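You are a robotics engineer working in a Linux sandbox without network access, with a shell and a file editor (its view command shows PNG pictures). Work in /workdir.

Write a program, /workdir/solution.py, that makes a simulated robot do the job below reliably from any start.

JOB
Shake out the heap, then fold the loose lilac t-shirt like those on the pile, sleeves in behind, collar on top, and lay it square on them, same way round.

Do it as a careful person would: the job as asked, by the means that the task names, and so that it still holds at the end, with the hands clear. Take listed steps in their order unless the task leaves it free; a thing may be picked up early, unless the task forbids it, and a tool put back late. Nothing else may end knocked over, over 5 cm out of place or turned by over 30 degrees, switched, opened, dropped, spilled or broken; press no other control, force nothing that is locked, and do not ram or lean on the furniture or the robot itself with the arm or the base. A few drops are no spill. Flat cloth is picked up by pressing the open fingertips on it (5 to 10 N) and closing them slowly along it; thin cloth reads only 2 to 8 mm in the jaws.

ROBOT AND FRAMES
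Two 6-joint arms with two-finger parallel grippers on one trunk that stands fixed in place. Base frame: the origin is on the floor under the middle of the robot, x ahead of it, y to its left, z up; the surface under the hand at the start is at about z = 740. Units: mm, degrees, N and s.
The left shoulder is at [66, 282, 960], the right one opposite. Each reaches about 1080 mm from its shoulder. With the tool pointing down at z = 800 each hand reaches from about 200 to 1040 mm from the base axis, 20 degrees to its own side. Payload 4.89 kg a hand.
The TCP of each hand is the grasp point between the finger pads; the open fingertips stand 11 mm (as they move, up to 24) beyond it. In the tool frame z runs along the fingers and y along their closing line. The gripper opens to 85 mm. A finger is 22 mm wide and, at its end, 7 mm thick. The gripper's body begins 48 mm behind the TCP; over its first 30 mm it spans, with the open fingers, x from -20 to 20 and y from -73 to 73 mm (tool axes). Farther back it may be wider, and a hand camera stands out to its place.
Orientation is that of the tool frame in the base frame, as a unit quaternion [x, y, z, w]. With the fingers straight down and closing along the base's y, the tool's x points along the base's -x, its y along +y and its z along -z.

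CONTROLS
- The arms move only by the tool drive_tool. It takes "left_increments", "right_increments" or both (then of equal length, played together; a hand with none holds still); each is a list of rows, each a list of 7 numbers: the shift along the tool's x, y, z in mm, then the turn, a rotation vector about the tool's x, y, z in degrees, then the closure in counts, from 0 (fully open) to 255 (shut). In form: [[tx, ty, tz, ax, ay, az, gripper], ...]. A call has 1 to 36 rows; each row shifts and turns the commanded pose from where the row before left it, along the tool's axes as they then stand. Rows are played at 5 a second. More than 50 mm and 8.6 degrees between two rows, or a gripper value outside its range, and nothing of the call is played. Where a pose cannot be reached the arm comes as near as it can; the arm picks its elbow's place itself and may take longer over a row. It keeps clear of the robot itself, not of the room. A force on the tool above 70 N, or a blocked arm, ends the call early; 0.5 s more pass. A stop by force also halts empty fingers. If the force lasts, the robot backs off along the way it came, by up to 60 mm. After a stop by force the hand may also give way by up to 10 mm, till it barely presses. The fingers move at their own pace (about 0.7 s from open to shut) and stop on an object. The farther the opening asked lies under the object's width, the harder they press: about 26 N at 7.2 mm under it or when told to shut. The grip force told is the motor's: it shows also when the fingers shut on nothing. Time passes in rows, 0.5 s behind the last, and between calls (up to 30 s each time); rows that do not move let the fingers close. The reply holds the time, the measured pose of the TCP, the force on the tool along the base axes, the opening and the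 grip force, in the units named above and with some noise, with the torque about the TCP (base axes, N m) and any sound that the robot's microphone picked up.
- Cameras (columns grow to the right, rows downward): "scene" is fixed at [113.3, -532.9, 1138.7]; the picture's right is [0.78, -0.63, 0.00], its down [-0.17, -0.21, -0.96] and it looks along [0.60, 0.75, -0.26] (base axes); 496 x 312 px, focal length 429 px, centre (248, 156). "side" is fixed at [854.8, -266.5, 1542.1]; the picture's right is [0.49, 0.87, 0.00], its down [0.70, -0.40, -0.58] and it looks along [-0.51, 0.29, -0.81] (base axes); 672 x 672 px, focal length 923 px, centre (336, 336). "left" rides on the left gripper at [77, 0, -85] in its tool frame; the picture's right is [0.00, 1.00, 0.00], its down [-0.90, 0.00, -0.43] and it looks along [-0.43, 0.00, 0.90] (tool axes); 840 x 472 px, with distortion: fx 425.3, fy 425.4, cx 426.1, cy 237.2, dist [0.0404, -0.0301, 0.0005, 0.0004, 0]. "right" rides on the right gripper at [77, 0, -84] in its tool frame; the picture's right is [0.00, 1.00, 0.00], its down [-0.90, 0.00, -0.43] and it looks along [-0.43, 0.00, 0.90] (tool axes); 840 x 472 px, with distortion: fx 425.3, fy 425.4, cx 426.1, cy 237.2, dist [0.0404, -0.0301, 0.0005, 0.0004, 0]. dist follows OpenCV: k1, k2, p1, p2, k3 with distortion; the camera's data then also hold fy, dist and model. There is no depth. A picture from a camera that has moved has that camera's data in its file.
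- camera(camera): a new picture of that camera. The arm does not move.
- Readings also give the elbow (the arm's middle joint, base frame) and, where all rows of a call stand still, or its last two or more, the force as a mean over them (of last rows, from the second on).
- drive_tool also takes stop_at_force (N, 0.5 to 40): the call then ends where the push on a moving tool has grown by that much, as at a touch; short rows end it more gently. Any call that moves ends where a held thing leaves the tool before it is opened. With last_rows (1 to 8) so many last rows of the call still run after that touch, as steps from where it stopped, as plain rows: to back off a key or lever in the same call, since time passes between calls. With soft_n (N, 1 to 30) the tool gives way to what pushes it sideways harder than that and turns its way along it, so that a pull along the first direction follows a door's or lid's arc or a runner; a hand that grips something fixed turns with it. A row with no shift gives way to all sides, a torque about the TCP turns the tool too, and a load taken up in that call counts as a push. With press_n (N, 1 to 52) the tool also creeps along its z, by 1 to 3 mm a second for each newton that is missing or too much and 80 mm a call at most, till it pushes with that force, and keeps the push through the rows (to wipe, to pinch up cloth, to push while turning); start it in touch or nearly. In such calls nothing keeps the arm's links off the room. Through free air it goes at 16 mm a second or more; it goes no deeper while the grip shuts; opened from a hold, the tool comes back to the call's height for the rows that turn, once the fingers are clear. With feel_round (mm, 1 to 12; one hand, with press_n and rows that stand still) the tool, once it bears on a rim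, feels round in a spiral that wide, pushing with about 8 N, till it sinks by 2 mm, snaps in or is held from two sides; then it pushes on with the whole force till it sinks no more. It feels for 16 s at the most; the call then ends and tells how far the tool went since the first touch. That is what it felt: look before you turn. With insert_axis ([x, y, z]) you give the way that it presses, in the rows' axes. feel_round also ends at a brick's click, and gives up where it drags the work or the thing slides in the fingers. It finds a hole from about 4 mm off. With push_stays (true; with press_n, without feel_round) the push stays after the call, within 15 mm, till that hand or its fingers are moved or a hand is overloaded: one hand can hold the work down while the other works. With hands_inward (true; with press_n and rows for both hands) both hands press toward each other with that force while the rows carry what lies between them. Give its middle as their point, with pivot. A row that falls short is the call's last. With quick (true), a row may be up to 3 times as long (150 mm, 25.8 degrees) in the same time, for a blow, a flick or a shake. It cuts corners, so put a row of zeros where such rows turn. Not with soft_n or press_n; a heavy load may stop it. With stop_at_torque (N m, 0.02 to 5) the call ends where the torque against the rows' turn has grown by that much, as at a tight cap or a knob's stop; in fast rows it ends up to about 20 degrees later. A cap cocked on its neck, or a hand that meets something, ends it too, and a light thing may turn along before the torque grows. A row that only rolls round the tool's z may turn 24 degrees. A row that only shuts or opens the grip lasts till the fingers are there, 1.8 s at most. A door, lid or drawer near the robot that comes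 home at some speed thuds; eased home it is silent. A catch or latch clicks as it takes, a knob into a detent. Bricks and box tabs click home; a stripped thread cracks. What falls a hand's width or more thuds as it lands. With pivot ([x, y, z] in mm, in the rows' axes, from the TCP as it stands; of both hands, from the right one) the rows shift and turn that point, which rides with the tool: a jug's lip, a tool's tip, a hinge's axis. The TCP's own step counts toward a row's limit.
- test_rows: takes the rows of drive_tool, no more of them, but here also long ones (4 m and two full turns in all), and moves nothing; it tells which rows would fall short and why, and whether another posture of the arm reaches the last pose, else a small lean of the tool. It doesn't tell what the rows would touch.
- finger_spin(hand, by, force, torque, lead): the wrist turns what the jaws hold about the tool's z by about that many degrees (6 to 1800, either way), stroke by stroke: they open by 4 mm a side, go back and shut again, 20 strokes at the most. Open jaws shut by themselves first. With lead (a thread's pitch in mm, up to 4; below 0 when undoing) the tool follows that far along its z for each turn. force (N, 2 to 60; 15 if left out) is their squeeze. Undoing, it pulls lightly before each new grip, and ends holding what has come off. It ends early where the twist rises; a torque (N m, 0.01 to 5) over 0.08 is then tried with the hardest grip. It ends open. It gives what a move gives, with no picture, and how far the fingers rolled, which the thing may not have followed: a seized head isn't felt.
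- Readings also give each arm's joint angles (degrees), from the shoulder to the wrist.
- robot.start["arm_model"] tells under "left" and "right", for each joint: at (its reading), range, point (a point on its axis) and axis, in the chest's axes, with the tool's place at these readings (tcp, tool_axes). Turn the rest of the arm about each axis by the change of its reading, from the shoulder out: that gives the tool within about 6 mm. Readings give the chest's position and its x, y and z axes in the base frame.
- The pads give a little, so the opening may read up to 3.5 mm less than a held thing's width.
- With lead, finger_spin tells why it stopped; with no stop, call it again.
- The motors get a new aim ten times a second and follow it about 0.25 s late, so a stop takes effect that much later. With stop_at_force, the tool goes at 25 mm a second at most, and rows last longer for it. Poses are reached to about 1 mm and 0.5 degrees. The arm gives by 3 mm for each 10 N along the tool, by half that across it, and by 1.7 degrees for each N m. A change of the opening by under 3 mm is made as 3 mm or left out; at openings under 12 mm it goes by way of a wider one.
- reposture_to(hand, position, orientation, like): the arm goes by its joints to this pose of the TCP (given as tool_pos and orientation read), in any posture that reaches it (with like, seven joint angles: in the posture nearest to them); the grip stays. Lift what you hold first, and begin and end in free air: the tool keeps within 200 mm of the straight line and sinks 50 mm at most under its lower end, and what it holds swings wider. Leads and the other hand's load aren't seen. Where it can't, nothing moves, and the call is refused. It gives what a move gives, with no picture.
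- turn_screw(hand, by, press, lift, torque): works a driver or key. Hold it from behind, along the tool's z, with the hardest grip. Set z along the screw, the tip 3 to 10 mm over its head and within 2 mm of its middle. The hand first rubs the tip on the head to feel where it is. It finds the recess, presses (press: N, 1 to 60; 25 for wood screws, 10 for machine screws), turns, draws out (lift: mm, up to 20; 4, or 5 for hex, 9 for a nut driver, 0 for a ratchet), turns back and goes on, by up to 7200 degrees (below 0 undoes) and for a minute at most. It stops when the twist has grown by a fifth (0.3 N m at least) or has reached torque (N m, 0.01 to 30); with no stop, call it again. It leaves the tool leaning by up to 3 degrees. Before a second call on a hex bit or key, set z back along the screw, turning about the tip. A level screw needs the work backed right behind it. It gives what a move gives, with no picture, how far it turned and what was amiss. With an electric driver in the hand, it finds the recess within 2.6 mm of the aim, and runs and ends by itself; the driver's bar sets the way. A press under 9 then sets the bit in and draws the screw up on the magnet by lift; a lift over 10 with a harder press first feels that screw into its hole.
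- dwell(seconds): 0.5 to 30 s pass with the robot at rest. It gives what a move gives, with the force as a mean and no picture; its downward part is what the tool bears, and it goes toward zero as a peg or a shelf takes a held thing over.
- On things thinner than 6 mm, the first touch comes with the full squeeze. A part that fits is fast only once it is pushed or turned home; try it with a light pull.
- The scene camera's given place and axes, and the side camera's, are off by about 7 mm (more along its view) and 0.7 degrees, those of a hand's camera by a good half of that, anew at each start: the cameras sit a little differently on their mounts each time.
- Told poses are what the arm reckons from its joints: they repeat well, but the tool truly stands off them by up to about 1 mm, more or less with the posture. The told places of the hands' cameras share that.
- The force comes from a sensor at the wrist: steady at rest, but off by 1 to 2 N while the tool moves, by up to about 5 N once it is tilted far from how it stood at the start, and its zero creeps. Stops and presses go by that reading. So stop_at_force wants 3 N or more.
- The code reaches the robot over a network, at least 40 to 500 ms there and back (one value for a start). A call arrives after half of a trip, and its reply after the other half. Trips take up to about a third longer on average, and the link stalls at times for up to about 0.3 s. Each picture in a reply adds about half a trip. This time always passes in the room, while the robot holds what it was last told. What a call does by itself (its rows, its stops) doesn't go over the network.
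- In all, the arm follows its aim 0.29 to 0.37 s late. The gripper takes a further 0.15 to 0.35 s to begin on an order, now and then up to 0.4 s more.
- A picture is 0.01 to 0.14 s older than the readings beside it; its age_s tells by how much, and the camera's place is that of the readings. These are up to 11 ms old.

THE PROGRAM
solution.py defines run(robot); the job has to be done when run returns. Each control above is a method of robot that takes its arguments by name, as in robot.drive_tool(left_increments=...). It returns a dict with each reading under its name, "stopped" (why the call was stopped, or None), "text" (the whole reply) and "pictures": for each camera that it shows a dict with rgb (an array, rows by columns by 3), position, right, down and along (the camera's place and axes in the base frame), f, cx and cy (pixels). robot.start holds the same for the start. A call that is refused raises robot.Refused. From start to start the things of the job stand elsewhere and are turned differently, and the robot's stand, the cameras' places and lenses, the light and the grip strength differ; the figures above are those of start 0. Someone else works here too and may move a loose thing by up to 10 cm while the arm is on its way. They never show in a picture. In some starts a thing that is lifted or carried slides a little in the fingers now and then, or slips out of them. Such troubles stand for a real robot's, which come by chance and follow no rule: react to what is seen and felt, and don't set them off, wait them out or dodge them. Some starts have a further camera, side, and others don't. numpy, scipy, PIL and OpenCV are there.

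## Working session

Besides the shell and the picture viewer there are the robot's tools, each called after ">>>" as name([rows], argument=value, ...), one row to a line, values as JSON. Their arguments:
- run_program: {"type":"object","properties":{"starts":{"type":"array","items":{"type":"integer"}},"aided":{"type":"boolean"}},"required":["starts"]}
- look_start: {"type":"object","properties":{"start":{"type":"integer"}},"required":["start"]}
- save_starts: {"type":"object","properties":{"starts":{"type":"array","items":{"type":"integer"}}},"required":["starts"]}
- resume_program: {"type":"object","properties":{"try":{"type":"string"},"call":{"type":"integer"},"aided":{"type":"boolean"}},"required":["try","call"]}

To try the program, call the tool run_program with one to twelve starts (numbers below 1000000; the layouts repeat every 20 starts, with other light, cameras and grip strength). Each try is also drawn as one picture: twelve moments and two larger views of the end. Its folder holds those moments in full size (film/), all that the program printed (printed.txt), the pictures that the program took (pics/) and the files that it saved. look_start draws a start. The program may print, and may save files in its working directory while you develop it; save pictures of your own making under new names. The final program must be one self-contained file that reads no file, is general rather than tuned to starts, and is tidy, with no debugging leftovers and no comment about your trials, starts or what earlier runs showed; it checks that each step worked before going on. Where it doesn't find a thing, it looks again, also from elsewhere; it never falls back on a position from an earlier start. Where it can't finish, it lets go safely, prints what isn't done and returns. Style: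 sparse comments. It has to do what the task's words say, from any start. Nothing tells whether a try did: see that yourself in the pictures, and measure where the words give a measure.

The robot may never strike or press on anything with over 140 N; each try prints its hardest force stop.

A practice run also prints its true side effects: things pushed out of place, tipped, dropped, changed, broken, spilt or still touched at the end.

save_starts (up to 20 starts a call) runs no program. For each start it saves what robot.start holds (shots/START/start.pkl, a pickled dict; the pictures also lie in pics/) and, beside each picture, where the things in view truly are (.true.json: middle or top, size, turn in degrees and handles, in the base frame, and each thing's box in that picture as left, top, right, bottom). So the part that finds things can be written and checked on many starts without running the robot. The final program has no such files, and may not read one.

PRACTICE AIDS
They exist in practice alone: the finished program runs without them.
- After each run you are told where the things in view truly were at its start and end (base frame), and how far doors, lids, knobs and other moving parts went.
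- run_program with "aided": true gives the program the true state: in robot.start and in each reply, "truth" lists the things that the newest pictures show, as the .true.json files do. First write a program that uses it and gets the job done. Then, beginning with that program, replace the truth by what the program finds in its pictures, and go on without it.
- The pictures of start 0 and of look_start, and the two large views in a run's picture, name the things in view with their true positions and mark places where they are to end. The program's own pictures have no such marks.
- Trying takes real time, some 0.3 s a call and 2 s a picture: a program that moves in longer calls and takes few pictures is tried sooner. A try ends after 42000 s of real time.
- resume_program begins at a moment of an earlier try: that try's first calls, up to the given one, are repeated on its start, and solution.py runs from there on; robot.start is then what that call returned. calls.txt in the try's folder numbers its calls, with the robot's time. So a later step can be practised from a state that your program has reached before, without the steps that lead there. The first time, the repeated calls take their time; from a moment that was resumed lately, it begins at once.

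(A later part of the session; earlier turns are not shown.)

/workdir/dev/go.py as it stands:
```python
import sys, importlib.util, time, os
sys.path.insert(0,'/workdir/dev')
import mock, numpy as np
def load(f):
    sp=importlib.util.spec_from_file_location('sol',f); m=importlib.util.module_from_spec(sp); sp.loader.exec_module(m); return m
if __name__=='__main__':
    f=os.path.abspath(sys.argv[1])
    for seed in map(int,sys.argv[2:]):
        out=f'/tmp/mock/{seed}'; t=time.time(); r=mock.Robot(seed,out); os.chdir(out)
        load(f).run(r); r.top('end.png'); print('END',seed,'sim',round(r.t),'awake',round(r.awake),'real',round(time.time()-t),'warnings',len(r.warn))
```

```bash
cd /workdir/dev; cat b_vision.py; cat tidy.py; cat sh.py; cat fin.py; ls ../runs | tail -30
```

```text
RES = 2.0
CORNER = np.array([100.0, -900.0])
GRID = np.stack(np.meshgrid(np.arange(CORNER[0], 1250, RES), np.arange(CORNER[1], 900, RES), indexing="ij"), -1)
LILAC = np.array([0.10, 0.24])  # log(R/G) and log(B/G) of the cloth, less those of the table
RIB_PERIOD = 12.9

Table = namedtuple("Table", "near far right")
Pile = namedtuple("Pile", "frame length width")
Corner = namedtuple("Corner", "tip inward angle")


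def project(pic, points):
    d = points - pic["position"]
    z = np.maximum(d @ pic["along"], 1e-3)
    x, y = np.clip(d @ pic["right"] / z, -9, 9), np.clip(d @ pic["down"] / z, -9, 9)
    k1, k2, p1, p2, k3 = pic.get("dist", np.zeros(5))
    r2 = np.minimum(x * x + y * y, 1.7)
    s = 1 + r2 * (k1 + r2 * (k2 + r2 * k3))
    x, y = x * s + 2 * p1 * x * y + p2 * (r2 + 2 * x * x), y * s + p1 * (r2 + 2 * y * y) + 2 * p2 * x * y
    return np.stack([pic["f"] * x + pic["cx"], pic.get("fy", pic["f"]) * y + pic["cy"]], -1)


def blur(image, mm):
    return cv2.GaussianBlur(image.astype(np.float32), (0, 0), mm / RES)


def disc(mm):
    n = 2 * int(round(mm / RES)) + 1
    return cv2.getStructuringElement(cv2.MORPH_ELLIPSE, (n, n))


def grown(mask, mm):
    return (cv2.dilate if mm > 0 else cv2.erode)(mask.astype(np.uint8), disc(abs(mm))) > 0


def sample(image, points):
    ij = ((np.asarray(points) - CORNER) / RES).astype(np.float32)
    flat = ij.reshape(-1, ij.shape[-2], 2)
    return cv2.remap(image.astype(np.float32), flat[..., 1], flat[..., 0], cv2.INTER_LINEAR).reshape(ij.shape[:-1])


def patches(mask, least=4000):
    """The connected parts of a mask that cover so many square mm, the largest first."""
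    _, labels, stats, _ = cv2.connectedComponentsWithStats(mask.astype(np.uint8))
    order = 1 + np.argsort(-stats[1:, cv2.CC_STAT_AREA])
    return [labels == i for i in order if stats[i, cv2.CC_STAT_AREA] * RES ** 2 >= least]


class View:
    """A hand camera's picture, mapped onto a level plane above the table."""

    def __init__(self, pic, height, white=None):
        uv = project(pic, np.dstack([GRID, np.full(GRID.shape[:2], TABLE + height)])).astype(np.float32)
        pixels_per_cell = RES * pic["f"] / (pic["position"][2] - TABLE)
        rgb = cv2.GaussianBlur(pic["rgb"].astype(np.float32), (0, 0), max(0.3, 0.4 * pixels_per_cell))
        log = np.log(cv2.remap(rgb, uv[..., 0], uv[..., 1], cv2.INTER_LINEAR) + 4)
        self.shade = log.mean(-1)
        tint = blur(log[..., [0, 2]] - log[..., [1]], 2)
        middle = (np.abs(GRID - [680, 100]) < [260, 520]).all(-1) & (self.shade > 3)
        level = np.percentile(self.shade[middle], 80) if middle.any() else 5.0
        if white is None:
            bright = tint[middle & (self.shade > level - 0.15)]
            white = np.median(bright[bright @ LILAC < np.percentile(bright @ LILAC, 10) + 0.4 * LILAC @ LILAC], 0)
        self.pic, self.white = pic, white
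        tint -= white
        self.seen = ~grown(self.shade < level - 1.3, 4)
        lilac = (tint @ LILAC > 0.5 * LILAC @ LILAC) & (tint[..., 0] > -0.02) & (self.shade > level - 1.7)
        self.lilac = grown(grown(lilac, -3), 3)
        self.bare = (norm(tint) < 0.12) & (self.shade > level - 0.6)
        inner = grown(self.lilac, -4).astype(np.float32)
        self.detail = inner * (blur(self.shade, 1.2) - blur(self.shade * inner, 7) / (blur(inner, 7) + 1e-6))

    def ribs(self, centre, radius=50):
        """Heading of the knit's ribs, which run from hem to collar."""
        near = (norm(GRID - centre) < radius) & (self.detail != 0)
        if near.sum() < 60:
            return np.nan
        angles = np.arange(0, 180, 4)
        phase = GRID[near] @ toward(angles + 90) * 2 * np.pi / RIB_PERIOD
        wave = np.abs(np.clip(self.detail[near], -0.04, 0.04) @ np.exp(1j * phase))
        return angles[wave.argmax()]

    def wrinkles(self, mask):
        """Depth of the shadows that ridges cast within the mask."""
        return np.percentile(np.abs(blur(self.shade, 4) - blur(self.shade, 12))[mask], 98)


def find_table(view):
    top = view.bare | view.lilac
    band = (GRID[0, :, 1] > -380) & (GRID[0, :, 1] < 100)
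    rows = GRID[top[:, band].mean(1) > 0.4, 0, 0]
    if len(rows) < 200:
        return None
    band = (GRID[:, 0, 0] > rows[0] + 100) & (GRID[:, 0, 0] < rows[0] + 400)
    columns = GRID[0, top[band].mean(0) > 0.6, 1]
    return Table(rows[0], rows[-1], columns[0])


def extents(points, step=6.0):
    """For strips across the first coordinate: its value and the least and greatest second coordinate."""
    index = ((points[:, 0] - points[:, 0].min()) // step).astype(int)
    low, high = np.full(index.max() + 1, np.inf), np.full(index.max() + 1, -np.inf)
    np.minimum.at(low, index, points[:, 1])
    np.maximum.at(high, index, points[:, 1])
    kept = np.isfinite(low)
    return (points[:, 0].min() + step * (np.nonzero(kept)[0] + 0.5)), low[kept] - RES / 2, high[kept] + RES / 2


def line_through(x, y):
    """Slope and offset of a line that a few stray points do not bend."""
    i, j = np.triu_indices(len(x), max(1, len(x) // 3))
    slope = np.median((y[j] - y[i]) / (x[j] - x[i]))
    return slope, np.median(y - slope * x)


def centre_line(points, frame, start, end, share=0.5):
    """The frame, moved onto the line that lies this share of the way from the cloth's right edge to its left one."""
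    for _ in range(2):
        ahead, low, high = extents(frame.local(points))
        part = (ahead > start) & (ahead < end)
        if part.sum() < 8:
            raise Setback("the shirt is not where it was laid")
        slope, offset = line_through(ahead[part], (low + share * (high - low))[part])
        frame = Frame(frame.point(0, offset), frame.angle + np.degrees(np.arctan(slope)))
    return frame


def find_pile(view):
    """The neat oblong among the lilac patches; its frame stands mid-way along its near edge."""
    found = []
    for patch in patches(view.lilac, 60000):
        points = GRID[patch]
        centre, sides, angle = cv2.minAreaRect(points.astype(np.float32))
        frame = Frame(centre, wrap(angle + 90 * (sides[1] > sides[0]), 180))
        if patch.sum() * RES ** 2 < 0.84 * sides[0] * sides[1] or not 1.15 < max(sides) / min(sides) < 1.55:
            continue
        frame = centre_line(points, frame, -0.42 * max(sides), 0.3 * max(sides))
        local = frame.local(points)
        _, low, high = extents(local)
        width = np.median(high - low)
        across, near, far = extents(local[:, ::-1])
        start = np.median(near[np.abs(across) < 0.4 * width])
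        found.append(Pile(Frame(frame.point(start), frame.angle), np.percentile(far, 95) - start, width))
    return max(found, key=lambda pile: pile.frame.origin[1], default=None)


def footprint(pile, margin):
    local = pile.frame.local(GRID) - [pile.length / 2, 0]
    return (np.abs(local) < np.array([pile.length, pile.width]) / 2 + margin).all(-1)


def outline(mask):
    """Points every 2 mm round the mask, counter-clockwise."""
    contours = cv2.findContours((blur(mask, 2) > 0.5).astype(np.uint8), cv2.RETR_EXTERNAL, cv2.CHAIN_APPROX_NONE)[0]
    points = CORNER + RES * max(contours, key=len)[:, 0, ::-1]
    if cv2.contourArea(points.astype(np.float32), True) < 0:
        points = points[::-1]
    points = sum(np.roll(points, k, 0) for k in (-2, -1, 0, 1, 2)) / 5
    way = np.concatenate([[0], np.cumsum(norm(np.diff(points, axis=0)))])
    return np.stack([np.interp(np.arange(0, way[-1], 2), way, points[:, k]) for k in (0, 1)], -1)


def find_corners(mask):
    """The tips of the mask's outline."""
    points = outline(mask)
    before, after = np.roll(points, 20, 0) - points, np.roll(points, -20, 0) - points
    angles = np.degrees(np.arctan2(after[:, 0] * before[:, 1] - after[:, 1] * before[:, 0],
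                                   (after * before).sum(1))) % 360
    return [Corner(points[i], unit(unit(before[i]) + unit(after[i])), angles[i]) for i in np.nonzero(angles < 140)[0]
            if angles[i] == angles[np.arange(i - 18, i + 19) % len(points)].min()]


def into_cloth(mask, place):
    """The way from a place at the cloth's edge toward the bulk of it nearby."""
    near = GRID[mask & (norm(GRID - place) < 70)]
    return unit(near.mean(0) - place) if len(near) else np.zeros(2)


def hem_between(view, mask, start, end):
    """Whether a straight edge as long as the hem runs across the ribs from start to end, the cloth to its left."""
    way = unit(end - start)
    line = np.linspace(start + 50 * way, end - 50 * way, 20)
    inside, outside = (sample(mask, line + side * left_of(way)) > 0.5 for side in (32, -24))
    if not 380 < norm(end - start) < 530 or not inside.all() or outside.any():
        return False
    return abs(wrap(view.ribs(line.mean(0) + 70 * left_of(way)) - heading(way), 180)) > 62


def shift_between(view, mask, place):
    """How far the cloth round place lies in this view from where the mask has it."""
    i, j = ((place - CORNER) / RES).astype(int)
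    half, search = 45, 55
    pad = half + search
    window = np.pad(view.seen * (2.0 * view.lilac - 1), pad)[i + search:i + pad + half, j + search:j + pad + half]
    before = np.pad(2.0 * mask - 1, pad, constant_values=-1)[i:i + 2 * pad, j:j + 2 * pad]
    if np.abs(window).mean() < 0.2:
        return np.zeros(2)
    fit = cv2.matchTemplate(before.astype(np.float32), window.astype(np.float32), cv2.TM_CCORR) / np.abs(window).sum()
    shifts = RES * (search - np.stack(np.indices(fit.shape), -1))
    return shifts.reshape(-1, 2)[np.argmax(fit - 0.002 * norm(shifts))]


def neckline(view, frame):
    """Contrast of the front's deep collar band, and how far to the side it lies; the frame points from the collar to the hem."""
    turn = np.radians(np.linspace(-62, 62, 42))
    shade = blur(view.shade, 1.5)
    shifts = np.stack(np.meshgrid(np.arange(-24, 25, 3), np.arange(-32, 33, 4)), -1).reshape(-1, 1, 2)
    fits = []
    for half_width in (70, 80, 90):
        for lean in (-12, 0, 12):
            axes = Frame(frame.origin, frame.angle + lean).axes
            rings = [sample(shade, frame.origin + (shifts + np.stack(
                [10 + (88 + d) * np.cos(turn), (half_width + d) * np.sin(turn)], -1)) @ axes)
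                for d in (-15, -10, -5, 6, 11, 16)]
            step = (np.mean(rings[3:], 0) - np.mean(rings[:3], 0)).reshape(-1, 7, 6).mean(-1)
            contrast = np.sort(step, axis=1)[:, 1]
            fits.append((contrast.max(), (shifts[contrast.argmax(), 0] + [60, 0]) @ axes @ frame.axes[1]))
    return max(fits)


import re, sys
src="".join(open(f'/workdir/dev/{n}').read().strip("\n")+"\n\n\n" for n in ('a_motion.py','b_vision.py','c_job.py')).rstrip("\n")+"\n"
src=src.replace("    def note(self, *words):\n        pass\n\n","")
src=re.sub(r'(?m)^ *(self|job)\.note\(.*\)\n','',src)
# gather the constants at the top
blocks=[]
for start,end in (("RES = 2.0","def project("),("SHIRT_LENGTH, HEM_WIDTH","class LookAgain")):
    a,b=src.index(start),src.index(end); blocks.append(src[a:b].strip("\n")); src=src[:a]+src[b:]
a,b=src.index("class LookAgain"),src.index("class Job:"); exc=src[a:b]; src=src[:a]+src[b:]
src=src.replace("ROWS_PER_CALL = 16\n","ROWS_PER_CALL = 16\n\n"+blocks[1]+"\n\n"+blocks[0]+"\n")
src=src.replace("def norm(v):",exc+"def norm(v):")
if len(sys.argv)>1: src=src.replace("TIME_LIMIT = 40000.0","TIME_LIMIT = %s.0"%sys.argv[1])
assert 'note' not in src
open('/workdir/dev/final.py','w').write(src)
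import sys, glob, numpy as np, cv2
sys.path.insert(0,'/workdir/dev')
from o1 import load
from final import *
def strips(d):
    fs=sorted(glob.glob(d+'/pics/*.png')); fs=[f for f in fs if 'left' in f[-9:] or 'right' in f[-10:]]
    P=[load(f) for f in fs]; out=[]
    for i,(f,p) in enumerate(zip(fs,P)):
        if i>1 and i+1<len(fs) and f.endswith('left.png') and p['position'][2]<1000 and abs(p['right'][0])>0.95 and p['position'][0]<470 and P[i-1]['position'][2]>1400:
            v=View(P[i-1],8); ps=[m for m in patches(v.lilac&(GRID[...,1]<230),40000)]
            if ps and np.ptp(GRID[ps[0]][:,0])>600 and np.ptp(GRID[ps[0]][:,1])<400: out.append((f[-12:-9],P[i-1],v,ps[0]))
    return out
def rules(local):
    ahead, low, high = extents(local); part=(ahead>55)&(ahead<110); R={}
    for h,edge in zip(HANDS,(np.median(high[part]),np.median(low[part]))):
        out=edge-25*SIDE[h]; seam=np.percentile(local[np.abs(local[:,1]-out)<10,0],0.5)
        R[h]=[(seam+14,out,48)]
        corner=np.percentile(local[SIDE[h]*(local[:,1]-edge)>-12,0],0.1)
        R[h].append((corner+NEW[0],edge-NEW[1]*SIDE[h],NEW[2]))
    return R
NEW=(12,21,54)
tiles=[]
for d in sys.argv[1:]:
    for n,p,v,m in strips(d):
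        pts=GRID[m]; fr=centre_line(pts,Frame(pts.mean(0),0),-260,260); fr=Frame(fr.point(np.percentile(fr.local(pts)[:,0],0.1)),fr.angle)
        res=0.8
        A,B=np.meshgrid(np.arange(140,-30,-res),np.arange(175,-175,-res),indexing='ij')
        uv=project(p,np.dstack([fr.origin+np.dstack([A,B])@fr.axes,np.full(A.shape,748)])).astype(np.float32)
        im=cv2.remap(np.ascontiguousarray(p['rgb'][...,::-1]),uv[...,0],uv[...,1],cv2.INTER_CUBIC).astype(np.float32)
        im=np.clip((im-np.median(im))*2.2+140,0,255).astype(np.uint8)
        R=rules(fr.local(pts))
        for h in R:
            for (a,l,o),col in zip(R[h],((0,0,255),(0,255,0))):
                for s in (-1,1):
                    q=[(int((175-l+u)/res),int((140-a-s*w)/res)) for u,w in ((-11,o/2),(11,o/2+7))]
                    cv2.rectangle(im,q[0],q[1],col,1)
        cv2.putText(im,d.split('start')[-1]+' '+n,(170,16),0,0.6,(0,255,255),2); tiles.append(im)
while len(tiles)%4: tiles.append(np.zeros_like(tiles[0]))
cv2.imwrite('m.png',np.vstack([np.hstack(tiles[i:i+4]) for i in range(0,len(tiles),4)]))
import sys, glob, re, json, numpy as np, cv2
from o1 import *
def pile_truth(layout):
    j=json.load(open(sorted(glob.glob(f'/workdir/shots/{layout}/pics/*true.json'))[0]))
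    best=None
    for f in glob.glob(f'/workdir/shots/{layout}/pics/*true.json'):
        j=json.load(open(f)); 
        for t in (j if isinstance(j,list) else j.get('things',j.get('truth'))):
            if t['name'].startswith('folded'):
                c=t.get('middle') or t.get('centre')
                if best is None or c[2]>best[0][2]: best=(c,t)
    return best
def top(f,fr,z,res=1.0,L=480,W=400):
    box=L==480
    p=load(f)
    A,B=np.meshgrid(np.arange(L/2,-L/2,-res),np.arange(W/2,-W/2,-res),indexing='ij')
    P=fr.origin+np.dstack([A,B])@fr.axes
    uv=project(p,np.dstack([P,np.full(A.shape,z)])).astype(np.float32)
    im=cv2.remap(np.ascontiguousarray(p['rgb'][...,::-1]),uv[...,0],uv[...,1],cv2.INTER_CUBIC)
    g=im.astype(np.float32); im=np.clip((g-g.mean())*1.8+150,0,255).astype(np.uint8)
    for m,col in ((0,(0,200,0)),(15,(0,200,255)),(25,(0,0,255)))*box:
        l,w=186+m,143+m
        for s in (-1,1):
            im[int((L/2+s*l)/res),int((W/2-w)/res):int((W/2+w)/res):3]=col
            im[int((L/2-l)/res):int((L/2+l)/res):3,int((W/2+s*w)/res)]=col
    im[::8,int(W/2/res)]=(255,0,0)
    return im
if __name__=='__main__':
    tiles=[]
    for d in sys.argv[1:]:
        s=int(d.split('start')[-1].strip('/')); c,t=pile_truth(s%20)
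        txt=open(d+'/printed.txt').read()
        m=re.findall(r'inspect .*? \[([-\d. ]+)\] ([-\d.e]+) (\d+) (\d+)',txt)
        if m:
            o=np.array(m[-1][0].split(),float); fr=Frame(o,float(m[-1][1])); fr=Frame(fr.point(float(m[-1][2])/2),fr.angle)
            print(s,'true',c,t.get('turn',t.get('turned')),'seen',fr.origin.round(),fr.angle, 'seen in true frame',fr.local(np.array(c)).round())
        ang=[v for k,v in t.items() if 'turn' in k or 'yaw' in k][0]+90
        fr=Frame(c[:2],ang)
        for f in sorted(glob.glob(d+'/pics/*_left.png')):
            p=load(f)
            if abs(p['position'][2]-1319)<12 and norm(p['position'][:2]-np.array(c[:2])+[212,0])<40:
                im=top(f,fr,798); cv2.putText(im,str(s)+' '+f[-12:-9],(4,16),0,0.6,(0,0,0),2); tiles.append(im)
    while len(tiles)%3: tiles.append(np.zeros_like(tiles[0]))
    cv2.imwrite('m.png',np.vstack([np.hstack(tiles[i:i+3]) for i in range(0,len(tiles),3)]))
018_start20
018_start26
018_start27
018_start32
018_start33
018_start36
019_start0
019_start1
019_start2
020_start22
020_start35
020_start38
020_start46
020_start47
020_start56
021_start41
021_start44
021_start49
021_start50
021_start59
021_start76
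022_start59
023_start59
024_start59
025_start101
025_start103
025_start107
025_start110
025_start112
025_start116
```

```bash
cd /workdir/dev; python3 sh.py ../runs/025_start* ../runs/021_start*; grep -h -i "left the tool" ../runs/025_start*/calls.txt | head -20; head -c 1500 ../runs/025_start107/calls.txt
```

```text
1 2.6 s drive_tool
2 2.8 s camera
3 3.2 s camera
4 5.6 s drive_tool
5 5.8 s camera
6 6.2 s camera
7 8.9 s drive_tool
8 11.4 s drive_tool
9 12.9 s drive_tool
10 16.3 s drive_tool
11 18.0 s drive_tool
12 22.3 s drive_tool
13 27.5 s drive_tool
14 32.3 s drive_tool
15 32.5 s camera
16 35.6 s drive_tool
17 37.1 s drive_tool
18 38.7 s drive_tool
19 40.7 s drive_tool
20 46.4 s drive_tool
21 51.0 s drive_tool
22 52.4 s drive_tool
23 53.8 s drive_tool
24 56.9 s drive_tool
25 59.5 s drive_tool
26 63.2 s drive_tool
27 64.7 s drive_tool
28 68.8 s drive_tool
29 68.9 s camera
30 69.3 s camera
31 72.3 s drive_tool
32 72.5 s camera
33 72.8 s camera
34 75.7 s drive_tool
35 77.2 s drive_tool
36 83.0 s drive_tool
37 88.7 s drive_tool
38 92.1 s drive_tool
39 93.4 s drive_tool
40 94.8 s drive_tool
41 96.2 s drive_tool
42 99.1 s drive_tool
43 101.5 s drive_tool
44 105.2 s drive_tool
45 107.3 s drive_tool
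46 111.2 s drive_tool
47 111.3 s camera
48 111.7 s camera
49 114.9 s drive_tool
50 115.0 s camera
51 115.4 s camera
52 118.1 s drive_tool
53 119.6 s drive_tool
54 121.3 s drive_tool
55 127.1 s drive_tool
56 130.9 s drive_tool
57 132.3 s drive_tool
58 133.6 s drive_tool
59 134.9 s drive_tool
60 136.3 s drive_tool
61 139.2 s drive_tool
62 142.6 s drive_tool
63 146.7 s drive_tool
64 147.8 s drive_tool
65 150.0 s drive_tool
66 154.0 s drive_tool
67 154.2 s camera
68 154.6 s camera
69 159.2 s drive_tool
70 159.4 s camera
71 161.2 s drive_tool
72 162.8 s drive_tool
73 164.7 s drive_tool
74 170.5 s drive
```

View /workdir/dev/m.png

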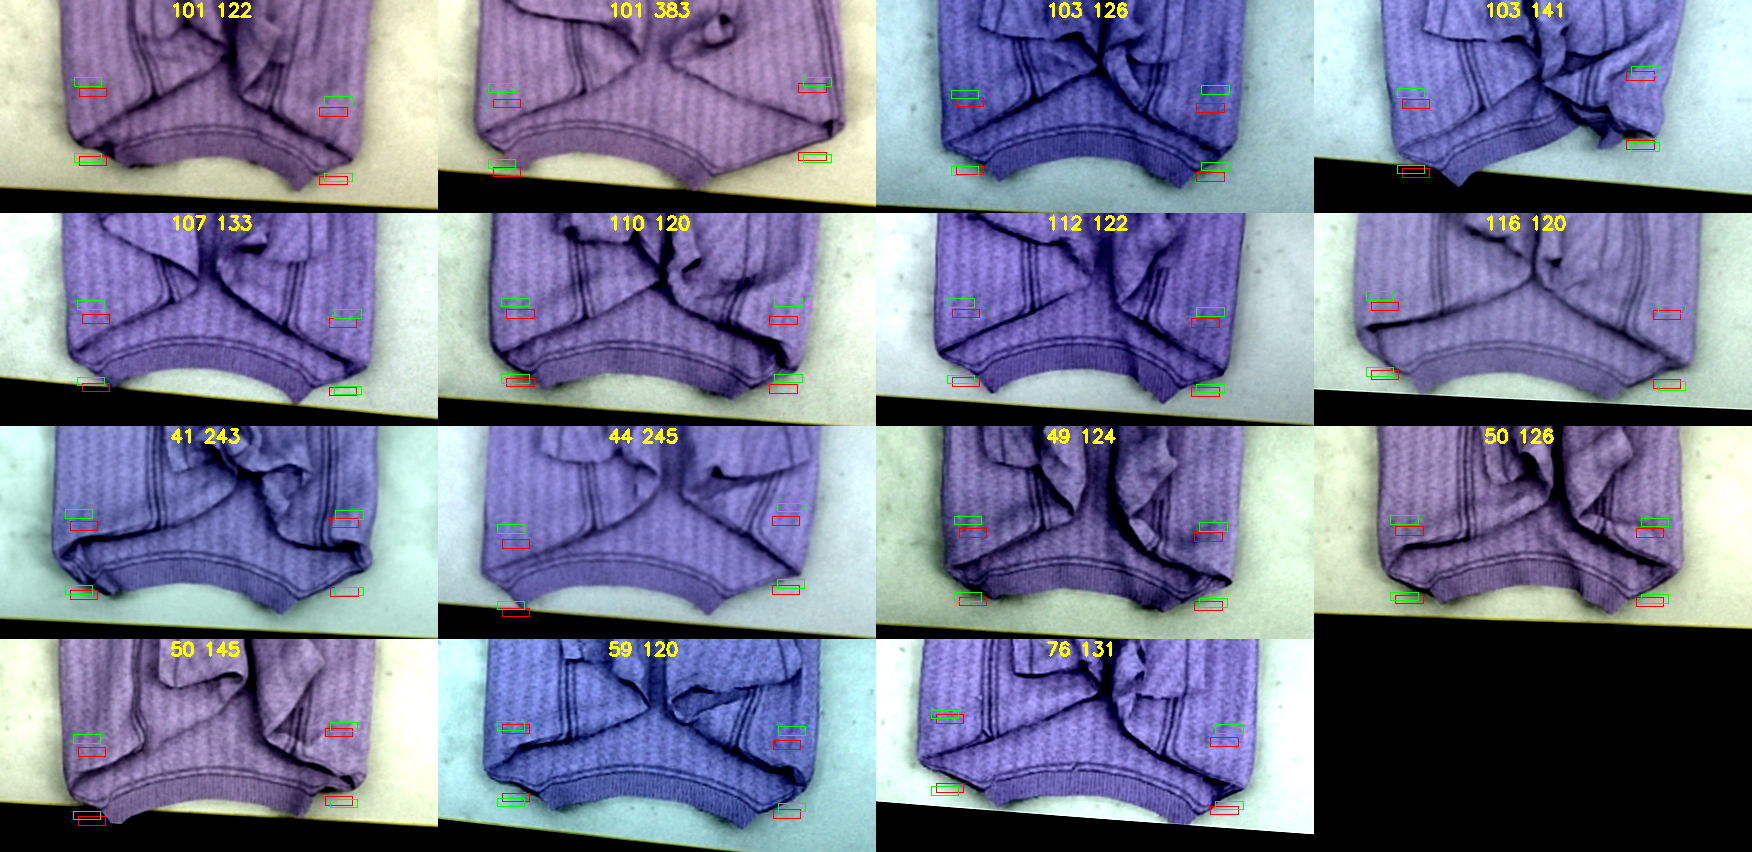

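```bash
cd /workdir/runs; for d in 020_* 021_* 022_* 023_* 024_*; do echo == $d; grep -n -B7 -E "across|again" $d/printed.txt | grep -E "pinched|across|again" | cut -c1-220; done; ls 025_start107 025_start107/film; cat 025_start107/printed.txt | head -30
```

```text
== 020_start22
57-101 t230 r6068 pinched | l [353. 40. 745.] gap 3.5 grip 21 F [0. 0.7 7.1] r [ 341. -177. 744.] gap 6.8 grip 14 F [ 0.3 -0.1 6.6]
58:103 t233 r6189 across 692 36.5 449 493 6.45 | l [ 384. 48. 1127.] gap 3.3 grip 21 F [ 0.4 -1.7 -0.5] r [ 413. -182. 1127.] gap 6.4 grip 12 F [ 0. 1.4 -0.2]
== 020_start35
56-100 t243 r6524 pinched | l [359. 84. 745.] gap 4.8 grip 11 F [-1.4 0.8 7.5] r [ 349. -133. 745.] gap 4.8 grip 8 F [-0.3 0.4 6.3]
57:102 t246 r6631 across 689 34.1 453 506 5.71 | l [ 390. 95. 1130.] gap 3.2 grip 5 F [-0.1 -1. -2. ] r [ 417. -139. 1131.] gap 3.8 grip 4 F [-0.9 1.6 -0.1]
== 020_start38
58-102 t237 r6423 pinched | l [352. 67. 744.] gap 5.6 grip 5 F [-0.5 1.3 6. ] r [ 331. -152. 744.] gap 4.4 grip 5 F [0.4 0.9 6.3]
59:104 t240 r6525 across 685 36 449 497 27.5 | l [ 366. 75. 1125.] gap 2.7 grip 43 F [ 0.5 -0.9 -1.3] r [ 417. -156. 1126.] gap 2.4 grip 44 F [-0.5 1.3 -0.4]
== 020_start46
60-104 t221 r6169 pinched | l [314. 6. 744.] gap 5.2 grip 10 F [-1.3 -0.1 6.1] r [ 295. -212. 744.] gap 4.8 grip 9 F [0.3 0.9 6. ]
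61:106 t223 r6255 across 681 34.7 445 506 24.6 | l [ 340. 14. 1131.] gap 4.4 grip 6 F [-0.2 -1.9 0.1] r [ 373. -218. 1131.] gap 4.4 grip 7 F [ 0.2 2.1 -0.7]
== 020_start47
57-101 t210 r5941 pinched | l [370. 92. 744.] gap 4.7 grip 16 F [-0.5 -1. 7.1] r [ 350. -113. 745.] gap 7.1 grip 4 F [ 0.1 -0.4 6. ]
58:103 t213 r6052 across 681 34.2 447 507 22.8 | l [ 400. 102. 1130.] gap 4.0 grip 15 F [-0.1 -1. -1.3] r [ 422. -122. 1131.] gap 3.1 grip 24 F [ 0.2 0.6 -1. ]
== 020_start56
== 021_start41
114-206 t511 r15299 pinched | l [302. -82. 744.] gap 7.6 grip 6 F [ 0. -1.9 7. ] r [ 313. -282. 745.] gap 7.6 grip 6 F [-0.1 0.3 5.4]
115:208 t514 r15399 across 673 35.9 449 511 -3.93 | l [ 355. -72. 1126.] gap 6.8 grip 3 F [-0.5 -1.9 -1.2] r [ 362. -288. 1126.] gap 6.4 grip 3 F [-0.2 0.4 -0.2]
== 021_start44
117-209 t491 r14489 pinched | l [275. 52. 744.] gap 0.0 grip 27 F [ 1.6 -0.8 5.3] r [ 311. -162. 744.] gap 4.5 grip 34 F [1.2 1.2 6. ]
120-215 t506 r14995 pinched | l [287. 47. 744.] gap 6.9 grip 10 F [ 1.6 -0.7 5.7] r [ 311. -161. 744.] gap 3.9 grip 34 F [ 0. -0.2 5.9]
121:217 t509 r15096 across 682 35 439 497 -0.335 | l [ 343. 62. 1129.] gap 4.8 grip 4 F [ 0.9 -1.6 -0.9] r [ 353. -164. 1130.] gap 3.9 grip 34 F [ 0.1 1.6 -0.7]
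== 021_start49
57-101 t245 r8611 pinched | l [303. -82. 745.] gap 6.1 grip 10 F [ 2. -0.4 5.7] r [ 311. -268. 744.] gap 4.3 grip 30 F [0.7 0. 6.2]
58:103 t248 r8766 across 661 28.5 444 518 1.34 | l [ 348. -70. 1130.] gap 4.1 grip 29 F [ 0.7 -1.2 1.3] r [ 363. -273. 1131.] gap 4.3 grip 30 F [ 0.2 1.1 -1.4]
== 021_start50
61-105 t231 r8201 pinched | l [290. -56. 745.] gap 4.0 grip 29 F [-1. 0. 5.6] r [ 297. -245. 745.] gap 7.6 grip 10 F [0. 0.5 6.4]
63:111 t239 r8570 again
69-121 t256 r9139 pinched | l [273. -58. 745.] gap 6.8 grip 11 F [0.3 0. 6.9] r [ 295. -252. 745.] gap 6.8 grip 8 F [-0.8 1.8 5.6]
70:123 t259 r9292 across 671 34.6 451 517 -13 | l [ 336. -49. 1128.] gap 6.4 grip 9 F [-0.3 -0.8 0.1] r [ 335. -258. 1127.] gap 4.4 grip 28 F [-0.2 1.5 -1.1]
77-136 t282 r10078 pinched | l [480. -65. 749.] gap 6.8 grip 21 F [ 0. -1.3 7.3] r [ 483. -247. 748.] gap 7.6 grip 17 F [-0.2 2.8 7.6]
79:142 t290 r10460 again
== 021_start59
54-98 t241 r7932 pinched | l [354. 46. 744.] gap 5.3 grip 7 F [ 1.1 -0.3 4.8] r [ 364. -164. 744.] gap 4.0 grip 40 F [1.3 1.1 5.7]
55:100 t244 r8149 across 689 36.8 458 507 1.18 | l [ 388. 58. 1127.] gap 4.4 grip 4 F [ 0.9 -1.3 -0.4] r [ 428. -162. 1127.] gap 4.0 grip 40 F [ 0.5 2.1 -0.6]
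== 021_start76
60-110 t234 r8175 pinched | l [459. 75. 745.] gap 8.0 grip 6 F [ 0.3 -0.1 6. ] r [ 462. -148. 745.] gap 8.0 grip 6 F [1.5 1.1 4.8]
61:112 t237 r8345 across 661 42 458 526 1.26 | l [ 493. 87. 1121.] gap 4.1 grip 20 F [ 0.8 -1.7 -0.7] r [ 527. -152. 1120.] gap 6.0 grip 2 F [ 0.2 0.9 -0.1]
== 022_start59
7-10 t246 r4664 pinched | l [355. 47. 744.] gap 5.5 grip 7 F [-1. 0.5 5.9] r [ 363. -164. 745.] gap 4.0 grip 40 F [1.5 1.8 6.4]
11:17 t252 r4914 across 689 36 516 513 563 12.6 | l [ 495. 72. 1066.] gap 3.3 grip 40 F [ 0.3 -1.9 -0.2] r [ 536. -151. 1065.] gap 4.0 grip 40 F [-0.2 2.7 -0.9]
== 023_start59
7-10 t244 r429 pinched | l [355. 47. 745.] gap 5.9 grip 7 F [ 0.5 -0.7 6. ] r [ 361. -162. 745.] gap 4.0 grip 40 F [0.8 2. 4.9]
11:18 t251 r654 across 689 35.8 517 518 567 -20.1 | l [ 503. 72. 1058.] gap 3.3 grip 40 F [-0.5 -1.1 -0.6] r [ 527. -149. 1075.] gap 3.5 grip 40 F [ 0.3 1.5 -0.5]
== 024_start59
7-10 t247 r498 pinched | l [352. 46. 745.] gap 3.5 grip 13 F [0. 0.6 5.7] r [ 363. -164. 745.] gap 4.0 grip 40 F [1.4 1.5 5.3]
8:14 t251 r715 across {l:[ 42. 108.1] r:[ 29. -102.4]} [322.7 -65.8] 6.44 689 517 516 565 [132 143] -8.59 | l [ 503. 71. 1060.] gap 3.3 grip 11 F [ 0.5 -1.9 -0.1] r [ 529. -154. 1073.] gap 4.0 grip 40 F [ 0.2 2.3 -0.7]
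025_start107:
calls.txt
film
film.png
pics
printed.txt
solution.py

025_start107/film:
00_0s.png
01_41s.png
02_83s.png
03_107s.png
04_155s.png
05_221s.png
06_306s.png
07_430s.png
08_593s.png
09_706s.png
10_828s.png
11_962s.png
Setback: it sticks out over the pile.
Not done: the shirt does not lie neatly folded on the pile (time ran out).
```

```bash
cd /workdir/dev; cat mk.sh xmk.sh; cat g2.py; ls; grep -h -i "left the tool" ../runs/02[01]_*/printed.txt | cut -c1-200 | head -30
```

```text
#!/bin/sh
cd /workdir/dev; cat a_motion.py b_vision.py c_job.py d_debug.py > sol.py; [ -f e_var.py ] && cat e_var.py >> sol.py; true
#!/bin/sh
cd /workdir/dev; cat a_motion.py b_vision.py c_job.py d_debug.py x_base.py > ../solution.py; echo "V.update($1)" >> ../solution.py; cd ..; python3 -c "import solution; print(solution.V)"; date
import sys, os, time
sys.path.insert(0,'/workdir/dev')
import mock, numpy as np
from go import load
seed=int(sys.argv[1]); up=int(sys.argv[2])
out=f'/tmp/mock/'+os.environ.get('O','a'); t=time.time()
near=mock.NEAR[seed%20]
pc,pa=mock.pile_of(seed%20); y=min(-60,pc[1]-200-352); print('pile',pc,np.degrees(pa),y)
r=mock.Robot(seed,out,flat=((near+50,y),0,up)); os.chdir(out)
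m=load('/workdir/dev/final.py')
init=m.Job.__init__
def ini(self,robot):
    init(self,robot); self.middle=y
m.Job.__init__=ini
for a in sys.argv[3:]:
    k,v=a.split('='); setattr(m.Job,k,eval(v))
m.TIME_LIMIT=1
m.Job.has_time_for=lambda self,s: s<100
m.run(r)
r.top('end.png'); print('END',seed,'sim',round(r.t),'real',round(time.time()-t),'warnings',r.warn[:5])
__pycache__
a_motion.py
b_vision.py
b_vision_007.py
c1.py
c2.py
c_job.py
c_job_007.py
c_job_011.py
c_job_013.py
c_job_013b.py
c_job_018.py
c_job_020.py
c_job_021.py
c_job_025.py
caps.py
cloth.py
d_debug.py
dbg.py
e_var.py
e_var_021.py
f1.py
f2.py
f3.py
f4.py
fin.py
fin2.py
fin3.py
fin4.py
fin5.py
final.py
final_025.py
g1.py
g2.py
go.py
h.py
heaps
jit.py
k1.py
k2.py
k3.py
keys.py
kin.py
lib.py
m.png
m1.png
m_a.png
m_b.png
m_left.png
m_right.png
m_scene.png
m_side.png
mk.sh
mock.py
mock0.py
mont.py
o1.py
o2.py
o3.py
o4.py
o5.py
old_motion.py
p1.py
p2.py
p3.py
p4.py
piletex.png
r1.py
r2.py
r3.py
r4.py
r5.py
r6.py
r7.py
s1.py
s2.py
sh.py
sol.py
st.py
summ.py
t1.py
t2.py
t3.py
t4.py
t5.py
t6.py
t7.py
t8.py
tidy.py
util.py
v1.py
v2.py
v3.py
v4.py
v5.py
w1.py
w2.py
w3.py
x1.py
x_base.py
x_base_023.py
xe.py
xmk.sh
xs.py
xv.py
   STOP 99 stopped in row 4 (left hand): the held thing left the tool; the commanded pose is now the measured one
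   STOP 45 stopped in row 3 (right hand): the held thing left the tool; the commanded pose is now the measured one
```

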